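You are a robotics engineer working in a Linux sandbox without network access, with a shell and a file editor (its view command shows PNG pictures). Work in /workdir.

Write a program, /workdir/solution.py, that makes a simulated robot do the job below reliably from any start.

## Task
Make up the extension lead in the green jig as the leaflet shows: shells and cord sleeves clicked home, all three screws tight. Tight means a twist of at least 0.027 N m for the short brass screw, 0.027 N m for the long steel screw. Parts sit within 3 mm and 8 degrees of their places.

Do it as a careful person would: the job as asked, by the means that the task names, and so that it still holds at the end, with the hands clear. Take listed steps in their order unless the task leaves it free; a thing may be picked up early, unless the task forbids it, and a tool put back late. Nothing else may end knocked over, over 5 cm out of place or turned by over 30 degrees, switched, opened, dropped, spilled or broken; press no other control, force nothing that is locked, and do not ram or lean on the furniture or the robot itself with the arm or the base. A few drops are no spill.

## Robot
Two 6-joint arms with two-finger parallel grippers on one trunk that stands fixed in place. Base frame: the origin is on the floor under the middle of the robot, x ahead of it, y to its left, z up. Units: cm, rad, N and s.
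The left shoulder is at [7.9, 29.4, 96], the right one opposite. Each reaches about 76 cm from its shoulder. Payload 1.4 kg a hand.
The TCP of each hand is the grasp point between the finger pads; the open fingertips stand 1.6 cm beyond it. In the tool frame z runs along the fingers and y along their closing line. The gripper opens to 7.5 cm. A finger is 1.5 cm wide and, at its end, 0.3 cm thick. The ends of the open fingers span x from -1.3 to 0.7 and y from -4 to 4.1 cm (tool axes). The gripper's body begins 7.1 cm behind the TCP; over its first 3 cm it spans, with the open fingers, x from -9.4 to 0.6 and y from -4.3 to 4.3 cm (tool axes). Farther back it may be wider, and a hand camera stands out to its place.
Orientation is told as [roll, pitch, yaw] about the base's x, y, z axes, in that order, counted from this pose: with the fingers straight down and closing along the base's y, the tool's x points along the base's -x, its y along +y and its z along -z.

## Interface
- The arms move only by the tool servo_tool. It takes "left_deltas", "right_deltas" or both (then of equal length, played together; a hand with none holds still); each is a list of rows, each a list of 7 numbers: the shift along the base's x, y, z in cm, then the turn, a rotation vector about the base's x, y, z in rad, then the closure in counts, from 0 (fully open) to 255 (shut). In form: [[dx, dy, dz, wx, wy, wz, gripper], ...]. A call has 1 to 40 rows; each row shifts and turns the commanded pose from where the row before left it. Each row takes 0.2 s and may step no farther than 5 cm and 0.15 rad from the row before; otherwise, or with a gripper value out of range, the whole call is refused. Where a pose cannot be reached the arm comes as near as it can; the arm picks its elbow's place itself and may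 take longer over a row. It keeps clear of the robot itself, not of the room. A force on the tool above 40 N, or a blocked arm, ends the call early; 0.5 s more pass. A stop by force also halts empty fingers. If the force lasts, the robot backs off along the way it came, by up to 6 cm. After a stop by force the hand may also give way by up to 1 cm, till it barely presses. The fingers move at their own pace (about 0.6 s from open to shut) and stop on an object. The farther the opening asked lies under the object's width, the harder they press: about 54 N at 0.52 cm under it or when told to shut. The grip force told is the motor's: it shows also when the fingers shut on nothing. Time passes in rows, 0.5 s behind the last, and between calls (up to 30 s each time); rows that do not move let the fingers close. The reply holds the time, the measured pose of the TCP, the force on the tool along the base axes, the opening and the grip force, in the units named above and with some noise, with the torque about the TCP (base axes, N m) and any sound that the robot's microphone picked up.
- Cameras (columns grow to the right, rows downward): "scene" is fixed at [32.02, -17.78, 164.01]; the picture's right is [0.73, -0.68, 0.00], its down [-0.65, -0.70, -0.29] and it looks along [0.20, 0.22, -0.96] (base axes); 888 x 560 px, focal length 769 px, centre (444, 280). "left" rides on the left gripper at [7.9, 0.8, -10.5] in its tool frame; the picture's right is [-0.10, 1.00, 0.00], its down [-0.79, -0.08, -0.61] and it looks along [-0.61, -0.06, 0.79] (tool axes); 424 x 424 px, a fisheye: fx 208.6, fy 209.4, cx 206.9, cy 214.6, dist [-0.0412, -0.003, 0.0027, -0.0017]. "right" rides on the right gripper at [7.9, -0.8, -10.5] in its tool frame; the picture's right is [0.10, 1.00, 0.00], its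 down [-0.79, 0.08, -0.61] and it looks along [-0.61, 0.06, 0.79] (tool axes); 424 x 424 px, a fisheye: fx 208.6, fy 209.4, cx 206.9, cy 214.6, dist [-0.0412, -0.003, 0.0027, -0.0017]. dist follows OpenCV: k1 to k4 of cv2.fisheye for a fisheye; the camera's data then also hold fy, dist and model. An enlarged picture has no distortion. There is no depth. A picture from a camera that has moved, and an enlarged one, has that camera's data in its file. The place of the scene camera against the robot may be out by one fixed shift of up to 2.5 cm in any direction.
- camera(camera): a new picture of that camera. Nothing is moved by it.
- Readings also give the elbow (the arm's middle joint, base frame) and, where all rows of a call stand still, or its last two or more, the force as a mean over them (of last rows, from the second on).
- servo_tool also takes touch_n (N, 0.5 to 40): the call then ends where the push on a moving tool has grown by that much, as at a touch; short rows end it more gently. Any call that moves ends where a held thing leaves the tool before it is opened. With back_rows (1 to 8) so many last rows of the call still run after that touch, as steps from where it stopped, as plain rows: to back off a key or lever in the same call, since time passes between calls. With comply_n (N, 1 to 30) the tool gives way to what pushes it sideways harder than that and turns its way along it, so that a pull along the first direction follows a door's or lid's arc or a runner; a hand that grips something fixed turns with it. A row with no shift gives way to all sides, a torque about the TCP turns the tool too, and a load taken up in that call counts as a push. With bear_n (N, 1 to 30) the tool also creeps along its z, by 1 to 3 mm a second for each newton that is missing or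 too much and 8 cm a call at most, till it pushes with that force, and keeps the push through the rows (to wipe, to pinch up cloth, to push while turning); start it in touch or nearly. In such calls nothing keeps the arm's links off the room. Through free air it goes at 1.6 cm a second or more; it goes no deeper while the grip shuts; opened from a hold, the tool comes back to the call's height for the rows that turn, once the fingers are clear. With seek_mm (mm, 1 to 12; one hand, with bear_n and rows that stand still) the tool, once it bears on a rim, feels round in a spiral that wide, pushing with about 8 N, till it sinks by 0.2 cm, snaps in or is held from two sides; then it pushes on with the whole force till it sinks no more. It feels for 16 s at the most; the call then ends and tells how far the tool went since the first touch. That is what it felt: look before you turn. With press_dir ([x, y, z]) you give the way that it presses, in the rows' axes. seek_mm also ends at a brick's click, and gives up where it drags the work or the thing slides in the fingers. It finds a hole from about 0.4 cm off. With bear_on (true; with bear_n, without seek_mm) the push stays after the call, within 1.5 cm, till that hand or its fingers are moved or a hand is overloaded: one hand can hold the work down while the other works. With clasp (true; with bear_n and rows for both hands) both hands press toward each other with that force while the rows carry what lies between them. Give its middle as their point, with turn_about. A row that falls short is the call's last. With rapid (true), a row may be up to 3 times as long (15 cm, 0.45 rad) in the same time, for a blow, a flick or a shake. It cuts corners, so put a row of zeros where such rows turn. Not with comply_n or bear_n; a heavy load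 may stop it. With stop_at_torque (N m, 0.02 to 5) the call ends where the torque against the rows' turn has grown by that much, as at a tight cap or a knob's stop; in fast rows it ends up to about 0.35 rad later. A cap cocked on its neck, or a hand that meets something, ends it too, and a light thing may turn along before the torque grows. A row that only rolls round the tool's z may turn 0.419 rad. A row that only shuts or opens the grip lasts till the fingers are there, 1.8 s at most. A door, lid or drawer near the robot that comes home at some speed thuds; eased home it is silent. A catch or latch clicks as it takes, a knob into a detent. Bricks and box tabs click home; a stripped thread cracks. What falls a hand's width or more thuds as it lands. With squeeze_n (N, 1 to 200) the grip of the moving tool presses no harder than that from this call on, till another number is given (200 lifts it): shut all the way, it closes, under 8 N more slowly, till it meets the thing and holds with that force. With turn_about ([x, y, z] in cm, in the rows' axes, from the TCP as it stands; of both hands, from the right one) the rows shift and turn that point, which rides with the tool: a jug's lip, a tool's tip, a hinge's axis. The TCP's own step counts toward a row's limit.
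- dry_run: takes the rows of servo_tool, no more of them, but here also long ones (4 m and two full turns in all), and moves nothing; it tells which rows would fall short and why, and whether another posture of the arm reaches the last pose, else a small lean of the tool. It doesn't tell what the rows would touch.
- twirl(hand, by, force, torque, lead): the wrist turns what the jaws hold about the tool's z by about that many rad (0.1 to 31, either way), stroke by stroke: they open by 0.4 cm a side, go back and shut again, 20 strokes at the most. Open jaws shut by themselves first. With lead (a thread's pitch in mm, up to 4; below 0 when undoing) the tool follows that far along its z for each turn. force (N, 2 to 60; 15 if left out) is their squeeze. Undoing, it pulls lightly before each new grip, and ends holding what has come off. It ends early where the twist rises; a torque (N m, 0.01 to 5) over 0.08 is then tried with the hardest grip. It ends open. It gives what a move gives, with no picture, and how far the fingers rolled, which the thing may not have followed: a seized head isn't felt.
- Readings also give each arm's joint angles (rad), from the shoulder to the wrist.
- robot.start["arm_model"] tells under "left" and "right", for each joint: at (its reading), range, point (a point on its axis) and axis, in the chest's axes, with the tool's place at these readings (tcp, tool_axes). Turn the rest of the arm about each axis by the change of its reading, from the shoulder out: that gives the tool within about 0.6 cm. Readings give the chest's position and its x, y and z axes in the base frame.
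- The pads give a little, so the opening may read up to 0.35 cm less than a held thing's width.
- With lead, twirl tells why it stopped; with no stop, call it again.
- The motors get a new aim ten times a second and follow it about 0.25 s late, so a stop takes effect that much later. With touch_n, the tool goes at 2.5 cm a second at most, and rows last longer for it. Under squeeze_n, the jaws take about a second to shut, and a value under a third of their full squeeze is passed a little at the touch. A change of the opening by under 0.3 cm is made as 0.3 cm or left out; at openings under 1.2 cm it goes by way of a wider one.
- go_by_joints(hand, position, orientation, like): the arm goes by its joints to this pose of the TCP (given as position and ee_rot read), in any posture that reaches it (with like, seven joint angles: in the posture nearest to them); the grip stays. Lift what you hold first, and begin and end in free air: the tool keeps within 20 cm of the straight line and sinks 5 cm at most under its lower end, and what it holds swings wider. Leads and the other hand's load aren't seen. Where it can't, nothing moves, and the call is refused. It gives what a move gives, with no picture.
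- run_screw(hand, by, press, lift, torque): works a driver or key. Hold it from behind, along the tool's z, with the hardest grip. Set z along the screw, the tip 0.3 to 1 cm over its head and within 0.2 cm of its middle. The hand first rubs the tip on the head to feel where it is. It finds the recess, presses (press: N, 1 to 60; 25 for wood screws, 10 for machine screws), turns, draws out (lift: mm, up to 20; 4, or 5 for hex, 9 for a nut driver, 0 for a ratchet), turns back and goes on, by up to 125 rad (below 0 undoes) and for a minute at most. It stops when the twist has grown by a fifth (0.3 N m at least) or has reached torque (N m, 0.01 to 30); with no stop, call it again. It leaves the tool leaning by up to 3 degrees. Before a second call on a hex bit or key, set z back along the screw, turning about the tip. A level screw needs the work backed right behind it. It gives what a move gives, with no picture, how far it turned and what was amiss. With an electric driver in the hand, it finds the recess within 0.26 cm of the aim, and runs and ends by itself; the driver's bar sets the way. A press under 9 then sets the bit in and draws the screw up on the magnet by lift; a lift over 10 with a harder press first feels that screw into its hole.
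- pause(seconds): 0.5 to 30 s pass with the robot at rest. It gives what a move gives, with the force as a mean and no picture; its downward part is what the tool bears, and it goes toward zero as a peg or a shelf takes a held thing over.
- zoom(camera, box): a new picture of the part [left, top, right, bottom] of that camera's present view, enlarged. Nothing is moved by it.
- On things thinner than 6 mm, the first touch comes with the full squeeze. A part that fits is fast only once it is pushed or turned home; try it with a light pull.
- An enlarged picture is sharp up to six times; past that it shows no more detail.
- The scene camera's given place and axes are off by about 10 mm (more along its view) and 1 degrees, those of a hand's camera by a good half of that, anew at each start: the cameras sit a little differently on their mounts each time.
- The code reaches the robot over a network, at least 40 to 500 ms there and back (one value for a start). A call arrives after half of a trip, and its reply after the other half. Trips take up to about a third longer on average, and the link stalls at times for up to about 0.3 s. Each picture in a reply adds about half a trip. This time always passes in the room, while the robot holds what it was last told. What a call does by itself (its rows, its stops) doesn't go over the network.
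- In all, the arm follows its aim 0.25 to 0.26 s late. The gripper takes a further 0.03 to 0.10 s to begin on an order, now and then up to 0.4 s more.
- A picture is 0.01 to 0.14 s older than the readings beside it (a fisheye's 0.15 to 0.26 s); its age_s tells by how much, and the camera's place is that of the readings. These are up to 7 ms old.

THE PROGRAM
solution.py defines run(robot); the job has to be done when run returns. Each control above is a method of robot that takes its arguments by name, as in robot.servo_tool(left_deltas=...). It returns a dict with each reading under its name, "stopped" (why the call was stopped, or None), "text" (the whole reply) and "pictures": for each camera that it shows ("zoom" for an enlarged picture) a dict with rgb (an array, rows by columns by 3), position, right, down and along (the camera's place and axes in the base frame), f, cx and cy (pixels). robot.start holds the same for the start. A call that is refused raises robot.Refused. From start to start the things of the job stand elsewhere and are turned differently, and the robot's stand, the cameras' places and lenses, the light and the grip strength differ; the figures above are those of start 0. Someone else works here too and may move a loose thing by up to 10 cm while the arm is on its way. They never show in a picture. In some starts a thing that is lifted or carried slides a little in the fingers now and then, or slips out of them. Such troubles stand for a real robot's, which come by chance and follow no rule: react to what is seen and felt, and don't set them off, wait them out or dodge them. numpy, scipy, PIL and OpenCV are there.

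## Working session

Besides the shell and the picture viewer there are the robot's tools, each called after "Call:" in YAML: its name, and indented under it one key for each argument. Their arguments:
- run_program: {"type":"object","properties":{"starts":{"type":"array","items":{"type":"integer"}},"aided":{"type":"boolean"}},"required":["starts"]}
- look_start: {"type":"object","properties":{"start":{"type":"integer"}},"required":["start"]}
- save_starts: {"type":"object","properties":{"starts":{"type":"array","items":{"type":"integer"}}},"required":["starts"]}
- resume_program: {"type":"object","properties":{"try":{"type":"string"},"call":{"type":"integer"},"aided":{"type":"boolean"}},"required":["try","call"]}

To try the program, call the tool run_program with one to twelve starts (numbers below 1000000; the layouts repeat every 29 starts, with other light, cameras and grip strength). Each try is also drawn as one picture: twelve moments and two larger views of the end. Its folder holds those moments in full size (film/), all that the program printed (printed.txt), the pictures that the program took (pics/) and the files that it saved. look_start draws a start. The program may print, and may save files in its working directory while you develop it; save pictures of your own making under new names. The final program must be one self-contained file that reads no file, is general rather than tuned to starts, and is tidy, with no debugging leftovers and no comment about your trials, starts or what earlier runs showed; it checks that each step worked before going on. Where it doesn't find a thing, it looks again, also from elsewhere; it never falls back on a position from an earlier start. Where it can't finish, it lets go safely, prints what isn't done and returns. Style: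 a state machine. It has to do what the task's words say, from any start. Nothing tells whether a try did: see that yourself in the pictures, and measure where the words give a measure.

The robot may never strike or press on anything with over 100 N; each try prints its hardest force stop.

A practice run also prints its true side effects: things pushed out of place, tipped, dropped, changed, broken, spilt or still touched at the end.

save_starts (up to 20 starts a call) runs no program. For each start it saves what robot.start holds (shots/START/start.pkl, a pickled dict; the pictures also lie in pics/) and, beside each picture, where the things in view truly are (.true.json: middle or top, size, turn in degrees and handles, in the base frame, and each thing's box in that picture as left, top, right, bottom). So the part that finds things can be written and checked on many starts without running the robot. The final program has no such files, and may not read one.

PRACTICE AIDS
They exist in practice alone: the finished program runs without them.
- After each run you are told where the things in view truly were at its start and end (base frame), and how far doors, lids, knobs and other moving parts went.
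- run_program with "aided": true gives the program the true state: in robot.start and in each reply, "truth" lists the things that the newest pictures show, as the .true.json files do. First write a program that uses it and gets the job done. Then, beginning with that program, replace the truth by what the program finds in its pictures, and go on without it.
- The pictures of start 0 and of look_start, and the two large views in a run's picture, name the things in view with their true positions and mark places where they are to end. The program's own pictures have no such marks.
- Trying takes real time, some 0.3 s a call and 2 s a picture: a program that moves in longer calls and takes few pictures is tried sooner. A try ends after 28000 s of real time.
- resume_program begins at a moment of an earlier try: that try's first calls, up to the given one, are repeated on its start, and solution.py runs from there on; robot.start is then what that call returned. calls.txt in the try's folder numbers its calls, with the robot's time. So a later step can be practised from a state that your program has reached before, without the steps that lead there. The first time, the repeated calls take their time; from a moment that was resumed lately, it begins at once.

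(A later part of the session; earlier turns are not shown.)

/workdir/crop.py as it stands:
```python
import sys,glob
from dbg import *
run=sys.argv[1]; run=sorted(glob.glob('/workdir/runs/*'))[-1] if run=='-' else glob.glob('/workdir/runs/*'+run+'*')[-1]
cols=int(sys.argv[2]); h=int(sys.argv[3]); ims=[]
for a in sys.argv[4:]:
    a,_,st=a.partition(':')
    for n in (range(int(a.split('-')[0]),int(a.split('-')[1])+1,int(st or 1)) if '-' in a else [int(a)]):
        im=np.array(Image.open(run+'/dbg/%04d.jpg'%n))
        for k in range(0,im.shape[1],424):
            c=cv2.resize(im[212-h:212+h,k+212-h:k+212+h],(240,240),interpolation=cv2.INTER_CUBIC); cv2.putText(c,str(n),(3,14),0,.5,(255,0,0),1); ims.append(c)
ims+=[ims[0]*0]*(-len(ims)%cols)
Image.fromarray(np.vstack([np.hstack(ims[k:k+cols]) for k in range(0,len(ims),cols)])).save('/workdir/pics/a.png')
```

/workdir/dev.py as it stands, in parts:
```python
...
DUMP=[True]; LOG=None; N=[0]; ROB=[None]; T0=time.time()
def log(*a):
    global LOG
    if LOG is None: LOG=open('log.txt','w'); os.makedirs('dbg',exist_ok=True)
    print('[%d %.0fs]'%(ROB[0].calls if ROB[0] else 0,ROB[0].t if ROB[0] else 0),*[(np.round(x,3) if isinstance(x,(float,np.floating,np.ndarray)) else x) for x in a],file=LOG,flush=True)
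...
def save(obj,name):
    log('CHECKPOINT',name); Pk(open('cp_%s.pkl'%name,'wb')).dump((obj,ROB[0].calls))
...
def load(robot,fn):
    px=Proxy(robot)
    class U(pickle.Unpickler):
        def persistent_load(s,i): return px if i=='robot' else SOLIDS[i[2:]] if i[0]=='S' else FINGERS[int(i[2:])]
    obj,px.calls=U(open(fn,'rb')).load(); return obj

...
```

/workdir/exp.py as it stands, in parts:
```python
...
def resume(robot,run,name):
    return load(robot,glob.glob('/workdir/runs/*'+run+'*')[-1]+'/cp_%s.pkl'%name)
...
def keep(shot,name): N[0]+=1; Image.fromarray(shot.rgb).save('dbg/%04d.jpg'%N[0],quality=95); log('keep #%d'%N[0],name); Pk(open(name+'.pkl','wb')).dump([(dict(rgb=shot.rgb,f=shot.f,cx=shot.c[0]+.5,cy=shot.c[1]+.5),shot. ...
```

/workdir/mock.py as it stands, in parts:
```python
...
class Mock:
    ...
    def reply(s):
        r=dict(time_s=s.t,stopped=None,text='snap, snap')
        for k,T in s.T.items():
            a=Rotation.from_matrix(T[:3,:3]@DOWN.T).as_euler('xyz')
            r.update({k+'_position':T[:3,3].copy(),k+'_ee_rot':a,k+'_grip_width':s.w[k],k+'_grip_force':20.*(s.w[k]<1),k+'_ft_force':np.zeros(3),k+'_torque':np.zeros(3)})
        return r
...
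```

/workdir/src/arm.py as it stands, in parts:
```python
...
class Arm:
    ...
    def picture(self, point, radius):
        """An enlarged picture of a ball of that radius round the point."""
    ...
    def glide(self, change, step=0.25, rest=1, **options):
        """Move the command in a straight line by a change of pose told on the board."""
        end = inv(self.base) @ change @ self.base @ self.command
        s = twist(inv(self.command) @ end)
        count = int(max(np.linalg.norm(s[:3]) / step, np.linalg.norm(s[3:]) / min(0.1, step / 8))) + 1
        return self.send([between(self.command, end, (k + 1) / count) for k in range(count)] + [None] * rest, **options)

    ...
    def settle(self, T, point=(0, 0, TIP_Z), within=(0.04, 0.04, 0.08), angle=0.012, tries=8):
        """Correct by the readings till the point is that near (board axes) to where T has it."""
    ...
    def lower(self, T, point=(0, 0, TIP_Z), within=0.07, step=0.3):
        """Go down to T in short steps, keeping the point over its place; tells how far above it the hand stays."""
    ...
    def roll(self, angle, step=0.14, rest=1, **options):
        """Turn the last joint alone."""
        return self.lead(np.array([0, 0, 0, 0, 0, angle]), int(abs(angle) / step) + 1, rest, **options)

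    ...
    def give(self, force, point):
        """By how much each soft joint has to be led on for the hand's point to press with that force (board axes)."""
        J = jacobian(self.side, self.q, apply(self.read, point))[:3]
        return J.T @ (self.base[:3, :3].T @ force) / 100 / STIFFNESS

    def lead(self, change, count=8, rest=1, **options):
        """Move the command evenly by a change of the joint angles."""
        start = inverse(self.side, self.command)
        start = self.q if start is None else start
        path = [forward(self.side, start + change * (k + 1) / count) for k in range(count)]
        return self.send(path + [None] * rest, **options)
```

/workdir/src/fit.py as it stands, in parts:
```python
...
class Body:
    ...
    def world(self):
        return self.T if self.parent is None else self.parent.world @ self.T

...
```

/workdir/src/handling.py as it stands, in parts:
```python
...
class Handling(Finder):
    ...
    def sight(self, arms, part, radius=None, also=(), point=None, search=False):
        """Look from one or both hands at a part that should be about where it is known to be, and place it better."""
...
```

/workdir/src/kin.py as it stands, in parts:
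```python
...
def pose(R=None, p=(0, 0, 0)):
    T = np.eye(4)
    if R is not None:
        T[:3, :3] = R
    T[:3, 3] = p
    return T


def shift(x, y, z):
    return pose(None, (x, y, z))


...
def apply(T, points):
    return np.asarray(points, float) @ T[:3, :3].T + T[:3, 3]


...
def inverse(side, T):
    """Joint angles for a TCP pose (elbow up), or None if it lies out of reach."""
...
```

View /workdir/pics/a.png

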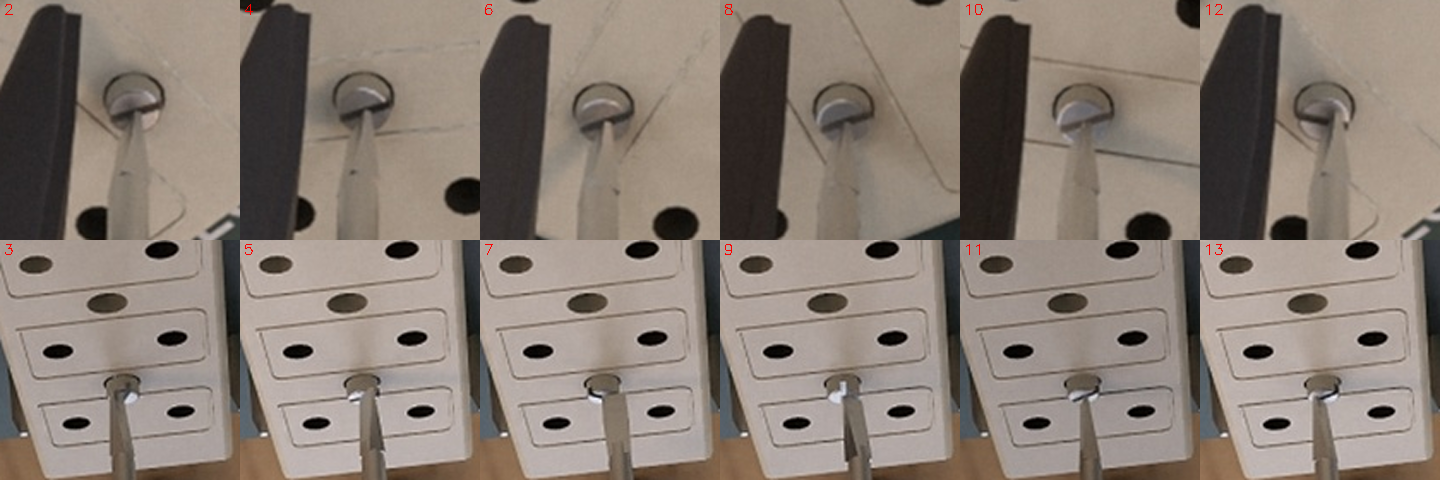

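```bash
cd /workdir; cat > solution.py <<'EOF'
import sys; sys.path.insert(0,'/workdir')
from exp import *
def run(robot):
    cell=resume(robot,'040_start0','stroke1'); L,R=cell.arms['left'],cell.arms['right']; DUMP[0]=False
    s=cell.P['s1']; d=cell.P['screwdriver']; tip=d.T[:3,3]; p=s.world[:3,3].copy(); shell=s.parent; cell.parts.remove(s); top=0
    def upright(h):
        P=d.world; c=np.cross(P[:3,2],UP); return pose(rot(c),apply(shell.world,(.9,0,1.37+h)))@pose(None,-P[:3,3])@R.T
    def at(): return apply(inv(shell.world),d.world[:3,3])-(.9,0,1.37)
    def tr():
        t=[x for x in R.reply.get('truth',[]) if 'steel screw' in str(x) ]; return str(t)[:300]
    for k in range(12):
        save(cell,'s%d'%k)
        R.settle(upright(top+.45),tip,within=(.1,.1,.15),angle=.02); cell.sight([R,L],d,3.5,also=[shell],point=p+(0,0,1)); tip=d.T[:3,3]
        R.settle(upright(top+.3),tip,within=(.05,.05,.12),angle=.02); log('lower',R.lower(upright(top-.1),tip,.05,.2),at())
        led=R.give(-4*UP,tip); R.lead(led,4,2); log('pressed',at(),R.force); top=at()[2]+.1
        out=[]; hard=0
        for j in range(10):
            R.roll(-.386,.1,2); qc=inverse('right',R.command); out.append((R.torque[2],np.degrees(qc[5]-R.q[5]),at()[2]))
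            if abs(R.torque[2])>.15: hard+=1; keep(R.picture(p,1),'r')
            if hard>=1: break
        log('stroke',k,np.array(out).T.round(2),at())
        if hard: save(cell,'hard'); return
        keep(R.picture(p,1),'r'); keep(L.picture(p,1),'l'); log(tr())
        R.lead(-led,3,0); R.glide(shift(0,0,.9)); R.roll(1.93-R.q[5])
EOF
python3 mock.py 300
```

```text
0.     0.     0.     0.     0.     0.     0.     0.     0.     0.  ]
 [  0.     0.    -0.    -0.    -0.     0.     0.     0.     0.     0.  ]
 [-18.1  -18.1  -18.1  -18.11 -18.11 -18.11 -18.11 -18.1  -18.1  -18.1 ]] [  0.783  -1.316 -18.102]
[811 521s] keep #23 r
[812 521s] keep #24 l
[812 521s] []
```

Call:
resume_program:
  try: "040_start0"
  call: 527

```text
start 0: the program ran to its end; ended at 1538 s after 381 calls; force stops 0; side effects: el driver is still touched; picture: runs/041_start0/film.png
truly, at the start (base frame, cm): brass prong middle [51.5, 6.3, 73.3], turned 98.0 degrees; brass contact rail middle [49.3, 27.2, 72.2], turned 156.0 degrees; brass prong middle [46.6, 7.3, 73.3], turned 139.0 degrees; brass contact rail middle [48.4, 12.8, 73.5], turned 2.0 degrees; white lower shell middle [60.8, 4.5, 74.0], turned -90.0 degrees; cream lower shell middle [61.0, 13.5, 74.0], turned -90.0 degrees; white upper shell middle [54.6, 4.5, 74.0], turned -90.0 degrees; cream upper shell middle [54.3, 13.5, 73.6], turned -90.0 degrees; white cord sleeve middle [57.0, -21.1, 74.0], turned -90.0 degrees; black cord sleeve middle [51.2, -21.6, 74.0], turned -90.0 degrees; long steel screw middle [55.1, 21.5, 73.2], turned 63.0 degrees; long steel screw middle [42.3, 21.3, 72.2], turned 157.0 degrees; yellow flat screwdriver middle [60.1, 21.8, 79.7], turned -90.0 degrees;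 green jig middle [53.8, -7.0, 74.4], turned -90.0 degrees; lead work board middle [53.8, -10.0, 74.6], turned -90.0 degrees; short grey cord middle [53.8, -34.6, 73.3]
truly, at the end (base frame, cm): brass prong middle [51.5, 6.3, 73.3], turned 98.0 degrees; brass contact rail middle [49.3, 27.2, 72.2], turned 156.0 degrees; brass prong middle [46.6, 7.3, 73.3], turned 139.0 degrees; brass contact rail middle [48.4, 12.8, 73.5], turned 2.0 degrees; white lower shell middle [57.0, -9.2, 74.8], turned -90.0 degrees; cream lower shell middle [51.2, -7.0, 74.9], turned -90.0 degrees; white upper shell middle [57.0, -9.2, 75.5], turned -90.0 degrees; cream upper shell middle [51.2, -7.0, 75.9], turned -90.0 degrees; white cord sleeve middle [57.0, -21.1, 74.0], turned -90.0 degrees; black cord sleeve middle [51.2, -21.6, 74.0], turned -90.0 degrees; long steel screw middle [51.2, -7.9, 75.6], turned 67.0 degrees; long steel screw middle [42.3, 21.3, 72.2], turned 157.0 degrees; yellow flat screwdriver middle [51.4, -8.0, 83.1], turned 71.0 degrees; green jig middle [53.8, -7.0, 74.4], turned -90.0 degrees; lead work board middle [53.8, -10.0, 74.6], turned -90.0 degrees; orange tester screwdriver middle [68.0, 25.1, 72.6], turned -12.0 degrees
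```

```bash
cd /workdir; r=$(ls -d runs/* | tail -1); echo $r; cut -c1-130 $r/log.txt | grep -v "keep\|look\|\[\]\|CHECK"; grep "keep.*r$" $r/log.txt | sed 's/.*#//' | tr '\n' ' '
```

```text
runs/041_start0
[542 986s] lower 0.047 [ 0.037 -0.068 -0.053]
[543 988s] pressed [-0.056 -0.071 -0.126] [ 0.38  -0.36   3.684]
[553 1007s] stroke 0 [[ 0.   -0.01  0.03  0.   -0.02  0.02  0.02 -0.03  0.02 -0.  ]
 [-0.24 -0.16 -0.07  0.03 -0.02 -0.23 -0.03 -0.03  0.11  0.1 ]
 [-0.12 -0.11 -0.13 -0.14 -0.12 -0.14 -0.15 -0.14 -0.12 -0.15]] [ 0.069 -0.04  -0.153]
[577 1040s] lower -0.11 [ 0.147 -0.269 -0.234]
[578 1041s] pressed [ 0.191 -0.423 -0.334] [ 0.623 -0.823  1.813]
[588 1060s] stroke 1 [[ 0.01 -0.01  0.04 -0.01  0.02 -0.01  0.05 -0.    0.01 -0.02]
 [-0.1  -0.04 -0.01 -0.1  -0.18 -0.01  0.12  0.08  0.28  0.15]
 [-0.34 -0.32 -0.33 -0.33 -0.31 -0.3  -0.29 -0.33 -0.34 -0.35]] [ 0.103 -0.41  -0.347]
[613 1095s] lower 0.19 [ 0.005  0.01  -0.144]
[614 1096s] pressed [ 0.04   0.001 -0.221] [-0.331 -0.02   8.401]
[624 1115s] stroke 2 [[ 0.04  0.03  0.04  0.01  0.    0.04 -0.01 -0.    0.   -0.03]
 [ 0.   -0.31 -0.32 -0.17 -0.03 -0.28 -0.05  0.08  0.11  0.03]
 [-0.23 -0.23 -0.21 -0.24 -0.26 -0.25 -0.23 -0.23 -0.19 -0.24]] [ 0.05   0.033 -0.243]
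[666 1168s] lower 0.044 [ 0.031  0.066 -0.177]
[667 1170s] pressed [-0.033  0.011 -0.213] [ 0.04  -0.715  6.554]
[677 1188s] stroke 3 [[ 0.04  0.1   0.03 -0.    0.    0.01 -0.03 -0.03 -0.03 -0.01]
 [-0.29 -0.23 -0.29 -0.14 -0.14 -0.04 -0.05  0.22  0.13 -0.03]
 [-0.24 -0.25 -0.24 -0.27 -0.26 -0.29 -0.25 -0.25 -0.28 -0.27]] [ 0.022 -0.041 -0.265]
[700 1220s] lower 0.027 [ 0.014  0.031 -0.186]
[701 1222s] pressed [-0.047 -0.032 -0.23 ] [0.263 0.214 7.789]
[711 1241s] stroke 4 [[ 0.05  0.04  0.05 -0.02 -0.03 -0.01 -0.02 -0.02 -0.07 -0.06]
 [-0.16 -0.16 -0.32 -0.03 -0.43 -0.07 -0.08 -0.17 -0.17 -0.08]
 [-0.29 -0.27 -0.29 -0.29 -0.3  -0.3  -0.27 -0.3  -0.28 -0.32]] [-0.085  0.015 -0.317]
[736 1274s] lower 0.057 [-0.053  0.037 -0.173]
[737 1276s] pressed [-0.062 -0.043 -0.229] [ 0.831 -2.321  2.919]
[747 1294s] stroke 5 [[ 0.01  0.03 -0.04 -0.02  0.04  0.02  0.01  0.01 -0.   -0.01]
 [-0.19 -0.39 -0.27 -0.47 -0.13 -0.48 -0.39 -0.09 -0.07  0.04]
 [-0.29 -0.23 -0.28 -0.26 -0.26 -0.28 -0.28 -0.27 -0.31 -0.25]] [-0.011  0.007 -0.249]
[766 1320s] lower 0.042 [-0.025  0.075 -0.187]
[767 1322s] pressed [-0.023 -0.018 -0.268] [ 0.263 -0.75   3.574]
[777 1341s] stroke 6 [[ 0.    0.06  0.04  0.02  0.03  0.02 -0.01  0.03  0.01 -0.  ]
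 [-0.14 -0.13 -0.33 -0.37 -0.25 -0.11 -0.18 -0.15 -0.04 -0.04]
 [-0.27 -0.34 -0.23 -0.29 -0.28 -0.34 -0.28 -0.29 -0.3  -0.3 ]] [-0.029 -0.011 -0.303]
[796 1366s] lower 0.049 [ 0.063  0.124 -0.22 ]
[797 1368s] pressed [-0.018 -0.044 -0.298] [ 1.27  -2.303  2.863]
[807 1387s] stroke 7 [[ 0.02  0.05  0.    0.04  0.03  0.04  0.03  0.03  0.02 -0.03]
 [-0.21 -0.22 -0.71 -0.33 -0.43 -0.33 -0.18 -0.24 -0.14  0.04]
 [-0.26 -0.33 -0.31 -0.3  -0.32 -0.32 -0.29 -0.34 -0.32 -0.33]] [-0.013  0.056 -0.325]
[823 1409s] lower 0.058 [-0.016 -0.038 -0.239]
[824 1411s] pressed [-0.037 -0.08  -0.311] [-0.942  2.175  4.798]
[834 1430s] stroke 8 [[ 0.02 -0.01  0.04  0.    0.    0.04  0.03 -0.03  0.04  0.01]
 [-0.26 -0.53 -0.34 -0.39 -0.41 -0.39 -0.3  -0.09 -0.06 -0.05]
 [-0.32 -0.33 -0.36 -0.32 -0.36 -0.33 -0.34 -0.32 -0.38 -0.37]] [-0.033  0.068 -0.367]
[864 1469s] lower -0.134 [-0.051  0.085 -0.445]
[865 1471s] pressed [-0.011 -0.006 -0.515] [ 0.229 -1.498  2.706]
[875 1490s] stroke 9 [[ 0.    0.02  0.02 -0.01  0.01  0.03  0.01  0.04  0.03  0.05]
 [-0.23 -0.52 -0.3  -0.27 -0.38 -0.44 -0.34 -0.38 -0.19  0.  ]
 [-0.52 -0.51 -0.53 -0.53 -0.52 -0.53 -0.53 -0.53 -0.54 -0.52]] [ 0.008 -0.056 -0.518]
[896 1517s] lower 0.149 [-0.013  0.075 -0.367]
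[897 1519s] pressed [-0.016 -0.006 -0.446] [ 0.456 -0.61   6.92 ]
[908 1537s] stroke 10 [[ 0.03  0.05  0.07  0.03  0.07  0.01  0.01  0.02  0.05  0.3 ]
 [-0.53 -0.53 -0.48 -0.58 -0.69 -0.7  -0.64 -0.45 -0.13 -2.25]
 [-0.46 -0.46 -0.42 -0.45 -0.45 -0.46 -0.45 -0.46 -0.54 -0.54]] [-0.121  0.267 -0.575]
2 r 5 r 8 r 11 r 14 r 17 r 20 r 23 r 26 r 29 r 32 r 
```

```bash
cd /workdir; python3 crop.py - 6 55 2-32:3 3-30:3
```

```text
(no output)
```

View /workdir/pics/a.png

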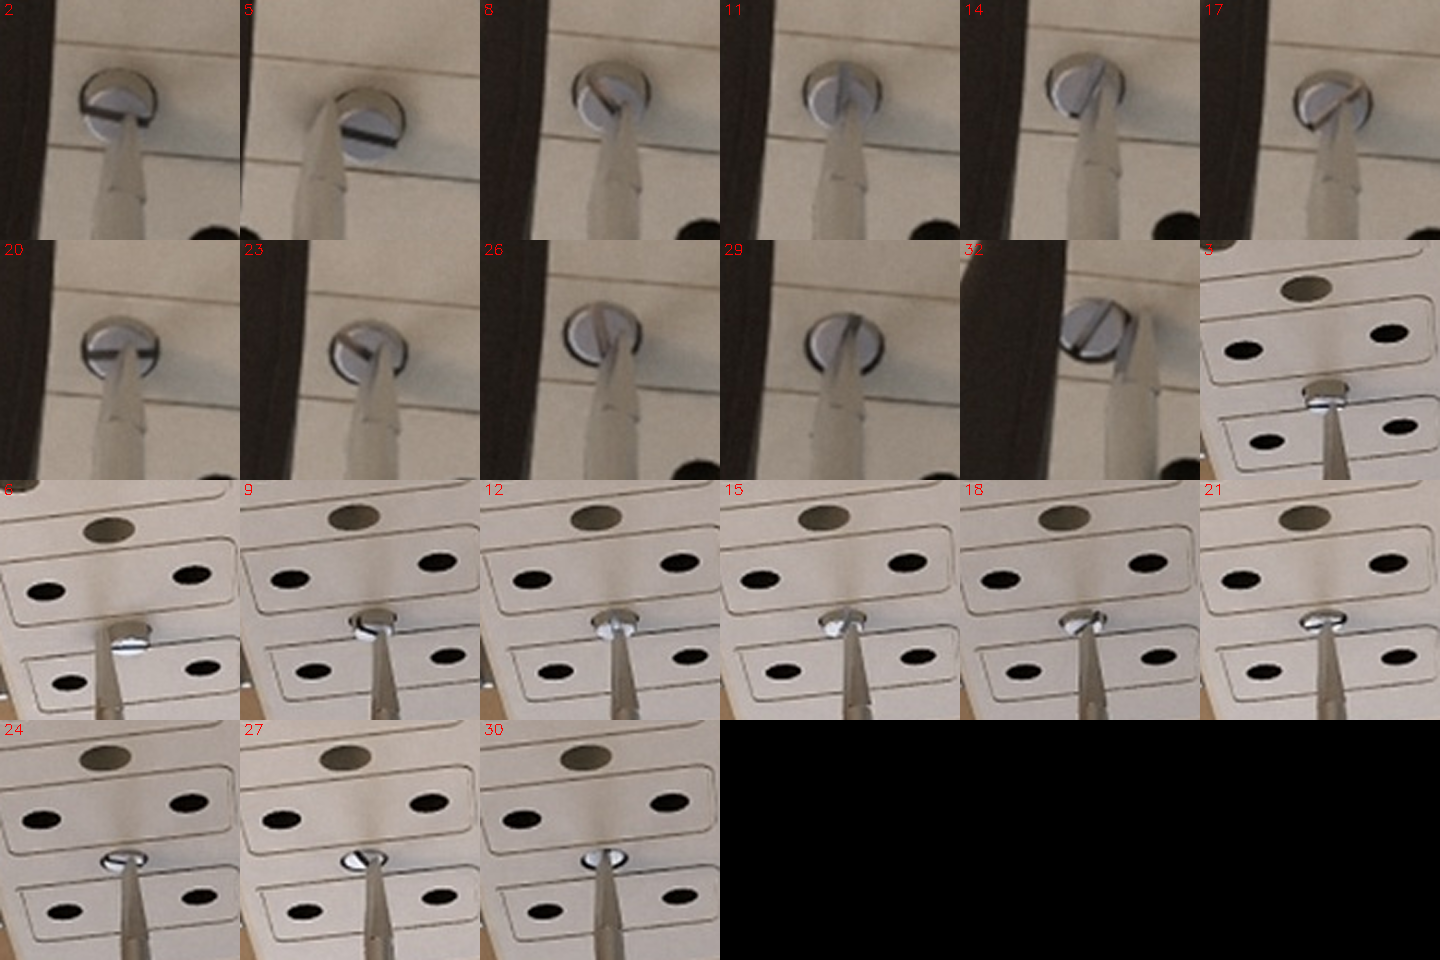

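```bash
cd /workdir; grep "CHECKPOINT s10" runs/041_start0/log.txt; python3 -c "
import json;t=json.load(open('shots/0/pics/000_scene.true.json'));print(str(t)[:600])"; cat >> exp.py <<'EOF'
def truth(name):
    t=getattr(ROB[0],'last_truth',[]); t=t if isinstance(t,list) else t.get('things',[])
    return [x for x in t if name in x.get('name','')]
EOF
cat > solution.py <<'EOF'
import sys; sys.path.insert(0,'/workdir')
from exp import *
def run(robot):
    cell=resume(robot,'041_start0','s10'); L,R=cell.arms['left'],cell.arms['right']; DUMP[0]=False
    s=cell.P['s1']; d=cell.P['screwdriver']; tip=d.T[:3,3]; p=s.world[:3,3].copy(); shell=s.parent; top=-.32
    def upright(h):
        P=d.world; c=np.cross(P[:3,2],UP); return pose(rot(c),apply(shell.world,(.9,0,1.37+h)))@pose(None,-P[:3,3])@R.T
    def at(): return apply(inv(shell.world),d.world[:3,3])-(.9,0,1.37)
    R.roll(1.21-R.q[5])
    R.settle(upright(top+.45),tip,within=(.1,.1,.15),angle=.02); cell.sight([R,L],d,3.5,also=[shell],point=p+(0,0,1)); tip=d.T[:3,3]
    R.settle(upright(top+.25),tip,within=(.05,.05,.12),angle=.02); log('lower',R.lower(upright(top-.15),tip,.05,.2),at())
    led=R.give(-4*UP,tip); R.lead(led,4,2); log('pressed',at(),R.force); keep(R.picture(p,1),'r')
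    for j in range(32):
        R.roll(-.4 if j<4 else -.06,.1,3); qc=inverse('right',R.command); sh=R.picture(p,1)
        log(j,'%.0f'%np.degrees(R.q[5]),'%.2f %.2f'%(R.torque[2],np.degrees(qc[5]-R.q[5])),at().round(2),R.force.round(1),[(x.get('centre')[2],x.get('yaw')) for x in truth('steel screw')][:2],[x.get('yaw') for x in truth('flat screwd')])
        keep(sh,'r')
        if R.q[5]<-1.95: break
    log(truth('steel screw'))
EOF
python3 mock.py 300
```

```text
[880 1500s] CHECKPOINT s10
{'time_s': 0.0, 'things': [{'name': 'brass prong', 'centre': [51.5, 6.3, 73.3], 'size': [2.7, 0.5, 0.7], 'yaw': 98.0, 'tilt': 9, 'foot_top_z': [72.7, 73.8], 'box': [399, 257, 417, 273]}, {'name': 'brass contact rail', 'centre': [49.3, 27.2, 72.2], 'size': [7.4, 0.5, 1.1], 'yaw': 156.0, 'tilt': 90, 'foot_top_z': [72.0, 72.5], 'box': [284, 156, 319, 173]}, {'name': 'brass prong', 'centre': [46.6, 7.3, 73.3], 'size': [2.7, 0.5, 0.7], 'yaw': 139.0, 'tilt': 9, 'foot_top_z': [72.7, 73.8], 'box': [363, 282, 385, 287]}, {'name': 'brass contact rail', 'centre': [48.4, 12.8, 73.5], 'size': [7.4, 0.5, 1.
] []
[945 64s] keep #29 r
[947 66s] 28 -108 0.00 -0.00 [ 0.55 -0.95 -1.96] [0. 0. 0.] [] []
[947 66s] keep #30 r
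[949 68s] 29 -112 0.00 -0.00 [ 0.55 -0.96 -1.97] [0. 0. 0.] [] []
[949 68s] keep #31 r
[951 69s] 30 -115 0.00 -0.00 [ 0.55 -0.96 -1.97] [0. 0. 0.] [] []
[951 69s] keep #32 r
[951 69s] []
```

Call:
resume_program:
  try: "041_start0"
  call: 880
  aided: true

```text
start 0: the program ran to its end; ended at 1578 s after 81 calls; force stops 0; side effects: el driver is still touched; picture: runs/042_start0/film.png
truly, at the start (base frame, cm): brass prong middle [51.5, 6.3, 73.3], turned 98.0 degrees; brass contact rail middle [49.3, 27.2, 72.2], turned 156.0 degrees; brass prong middle [46.6, 7.3, 73.3], turned 139.0 degrees; brass contact rail middle [48.4, 12.8, 73.5], turned 2.0 degrees; white lower shell middle [60.8, 4.5, 74.0], turned -90.0 degrees; cream lower shell middle [61.0, 13.5, 74.0], turned -90.0 degrees; white upper shell middle [54.6, 4.5, 74.0], turned -90.0 degrees; cream upper shell middle [54.3, 13.5, 73.6], turned -90.0 degrees; white cord sleeve middle [57.0, -21.1, 74.0], turned -90.0 degrees; black cord sleeve middle [51.2, -21.6, 74.0], turned -90.0 degrees; long steel screw middle [55.1, 21.5, 73.2], turned 63.0 degrees; long steel screw middle [42.3, 21.3, 72.2], turned 157.0 degrees; yellow flat screwdriver middle [60.1, 21.8, 79.7], turned -90.0 degrees; green jig middle [53.8, -7.0, 74.4], turned -90.0 degrees; lead work board middle [53.8, -10.0, 74.6], turned -90.0 degrees; short grey cord middle [53.8, -34.6, 73.3]
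truly, at the end (base frame, cm): brass prong middle [51.5, 6.3, 73.3], turned 98.0 degrees; brass contact rail middle [49.3, 27.2, 72.2], turned 156.0 degrees; brass prong middle [46.6, 7.3, 73.3], turned 139.0 degrees; brass contact rail middle [48.4, 12.8, 73.5], turned 2.0 degrees; white lower shell middle [56.1, -10.8, 74.8], turned -115.0 degrees; cream lower shell middle [51.7, -6.3, 74.9], turned -115.0 degrees; white upper shell middle [56.1, -10.8, 75.5], turned -114.0 degrees; cream upper shell middle [51.7, -6.3, 75.9], turned -115.0 degrees; white cord sleeve middle [57.0, -21.1, 74.0], turned -90.0 degrees; black cord sleeve middle [51.2, -21.6, 74.0], turned -90.0 degrees; long steel screw middle [51.3, -7.1, 75.6], turned 43.0 degrees; long steel screw middle [42.3, 21.3, 72.2], turned 157.0 degrees; yellow flat screwdriver middle [51.2, -7.8, 83.1], turned 112.0 degrees; green jig middle [54.1, -7.4, 74.4], turned -115.0 degrees; lead work board middle [53.8, -10.0, 74.6], turned -90.0 degrees; orange tester screwdriver middle [68.0, 25.1, 72.6], turned -12.0 degrees
```

```bash
cd /workdir; r=$(ls -d runs/* | tail -1); echo $r; cut -c1-330 $r/log.txt | grep -v "keep\|look\|CHECK"; python3 crop.py - 8 50 2-32:2
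```

```text
runs/042_start0
[897 1519s] lower 0.026 [-0.044  0.12  -0.445]
[898 1520s] pressed [-0.043  0.112 -0.506] [-0.009  0.734  5.209]
[901 1523s] 0 50 0.55 -3.96 [ 0.02  0.03 -0.58] [ 1.3 -0.9  4.2] [(75.6, 65.0), (72.2, 157.0)] [-123.0]
[903 1526s] 1 26 0.39 -2.69 [ 0.23 -0.41 -0.59] [ 0.9 -2.   5. ] [(75.6, 64.0), (72.2, 157.0)] [-125.0]
[905 1528s] 2 4 0.52 -3.70 [ 0.   -0.43 -0.57] [-0.6  1.6  6. ] [(75.6, 60.0), (72.2, 157.0)] [-130.0]
[907 1531s] 3 -17 0.72 -5.33 [-0.32 -0.11 -0.56] [-0.8  2.3  6.6] [(75.6, 45.0), (72.2, 157.0)] [-147.0]
[909 1532s] 4 -21 0.63 -4.78 [-0.41 -0.05 -0.54] [ 0.  -0.5  5.6] [(75.6, 43.0), (72.2, 157.0)] [-151.0]
[911 1534s] 5 -25 0.50 -4.00 [-0.51 -0.08 -0.57] [-0.3  0.3  5. ] [(75.6, 40.0), (72.2, 157.0)] [-155.0]
[913 1536s] 6 -31 0.05 -1.56 [-0.58 -0.06 -0.53] [ 0.2 -1.5  5.8] [(75.6, 43.0), (72.2, 157.0)] [-161.0]
[915 1538s] 7 -36 0.00 -0.64 [-0.57 -0.06 -0.52] [ 0.1 -2.   5.1] [(75.6, 43.0), (72.2, 157.0)] [-166.0]
[917 1539s] 8 -39 0.04 -0.64 [-0.56 -0.04 -0.49] [ 0.4 -2.2  4.4] [(75.6, 43.0), (72.2, 157.0)] [-169.0]
[919 1541s] 9 -43 0.04 -0.49 [-0.55 -0.02 -0.5 ] [-0.6  0.5  5.6] [(75.6, 43.0), (72.2, 157.0)] [-173.0]
[921 1543s] 10 -46 0.02 -0.74 [-0.61 -0.   -0.5 ] [-1.7  0.8  5.5] [(75.6, 43.0), (72.2, 157.0)] [-177.0]
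[923 1544s] 11 -49 0.05 -0.72 [-0.6  -0.02 -0.53] [-0.5 -1.4  4.9] [(75.6, 43.0), (72.2, 157.0)] [180.0]
[925 1546s] 12 -53 0.04 -0.82 [-0.58 -0.01 -0.5 ] [ 0.1 -2.1  3.5] [(75.6, 43.0), (72.2, 157.0)] [176.0]
[927 1548s] 13 -56 0.05 -0.66 [-0.63 -0.02 -0.52] [-0.7 -0.6  3.9] [(75.6, 43.0), (72.2, 157.0)] [173.0]
[929 1550s] 14 -59 0.03 -0.75 [-0.63  0.   -0.49] [-0.5 -1.2  5.1] [(75.6, 43.0), (72.2, 157.0)] [169.0]
[931 1552s] 15 -63 0.02 -0.68 [-0.63  0.04 -0.5 ] [-2.3  2.8  5.9] [(75.6, 43.0), (72.2, 157.0)] [165.0]
[933 1553s] 16 -66 -0.00 -0.60 [-0.63  0.03 -0.48] [-1.3  1.5  5.6] [(75.6, 43.0), (72.2, 157.0)] [162.0]
[935 1555s] 17 -70 0.04 -0.58 [-0.66  0.06 -0.49] [-0.5 -0.   5.6] [(75.6, 43.0), (72.2, 157.0)] [158.0]
[937 1557s] 18 -73 0.04 -0.47 [-0.64  0.06 -0.47] [-0.4 -1.6  4. ] [(75.6, 43.0), (72.2, 157.0)] [155.0]
[939 1558s] 19 -77 0.04 -0.49 [-0.67  0.06 -0.49] [-1.4  1.4  5.5] [(75.6, 43.0), (72.2, 157.0)] [151.0]
[941 1560s] 20 -80 0.06 -0.37 [-0.68  0.1  -0.49] [ 0.2 -1.6  4.1] [(75.6, 43.0), (72.2, 157.0)] [147.0]
[943 1562s] 21 -84 0.05 -0.27 [-0.7   0.11 -0.5 ] [ 0.3 -2.3  2.7] [(75.6, 43.0), (72.2, 157.0)] [144.0]
[945 1564s] 22 -87 0.02 -0.34 [-0.7   0.16 -0.51] [-0.4 -0.8  3.8] [(75.6, 43.0), (72.2, 157.0)] [140.0]
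[947 1565s] 23 -91 -0.02 -0.28 [-0.72  0.18 -0.49] [-0.9  0.8  4.4] [(75.6, 43.0), (72.2, 157.0)] [137.0]
[949 1567s] 24 -94 0.01 -0.34 [-0.73  0.18 -0.5 ] [-0.2 -1.3  3.6] [(75.6, 43.0), (72.2, 157.0)] [133.0]
[951 1569s] 25 -98 0.04 -0.41 [-0.74  0.24 -0.49] [-1.8  2.2  5.8] [(75.6, 43.0), (72.2, 157.0)] [130.0]
[953 1570s] 26 -101 0.03 -0.46 [-0.74  0.25 -0.48] [ 0.3 -1.6  3.6] [(75.6, 43.0), (72.2, 157.0)] [126.0]
[955 1572s] 27 -104 -0.02 -0.54 [-0.74  0.26 -0.48] [-0.6  0.7  5. ] [(75.6, 43.0), (72.2, 157.0)] [123.0]
[957 1574s] 28 -108 -0.02 -0.31 [-0.72  0.28 -0.45] [-0.6  0.3  4.7] [(75.6, 43.0), (72.2, 157.0)] [119.0]
[959 1576s] 29 -111 -0.02 -0.31 [-0.72  0.28 -0.49] [-1.3  1.5  5.4] [(75.6, 43.0), (72.2, 157.0)] [115.0]
[961 1577s] 30 -115 -0.00 -0.21 [-0.72  0.31 -0.47] [-0.1 -0.4  4.9] [(75.6, 43.0), (72.2, 157.0)] [112.0]
[961 1577s] [{'name': 'long steel screw', 'centre': [51.3, -7.1, 75.6], 'size': [0.6, 0.6, 1.8], 'yaw': 43.0, 'tilt': 0, 'foot_top_z': [74.7, 76.5]}, {'name': 'long steel screw', 'centre': [42.3, 21.3, 72.2], 'size': [0.6, 0.6, 1.8], 'yaw': 157.0, 'tilt': 85, 'foot_top_z': [71.7, 72.7]}]
```

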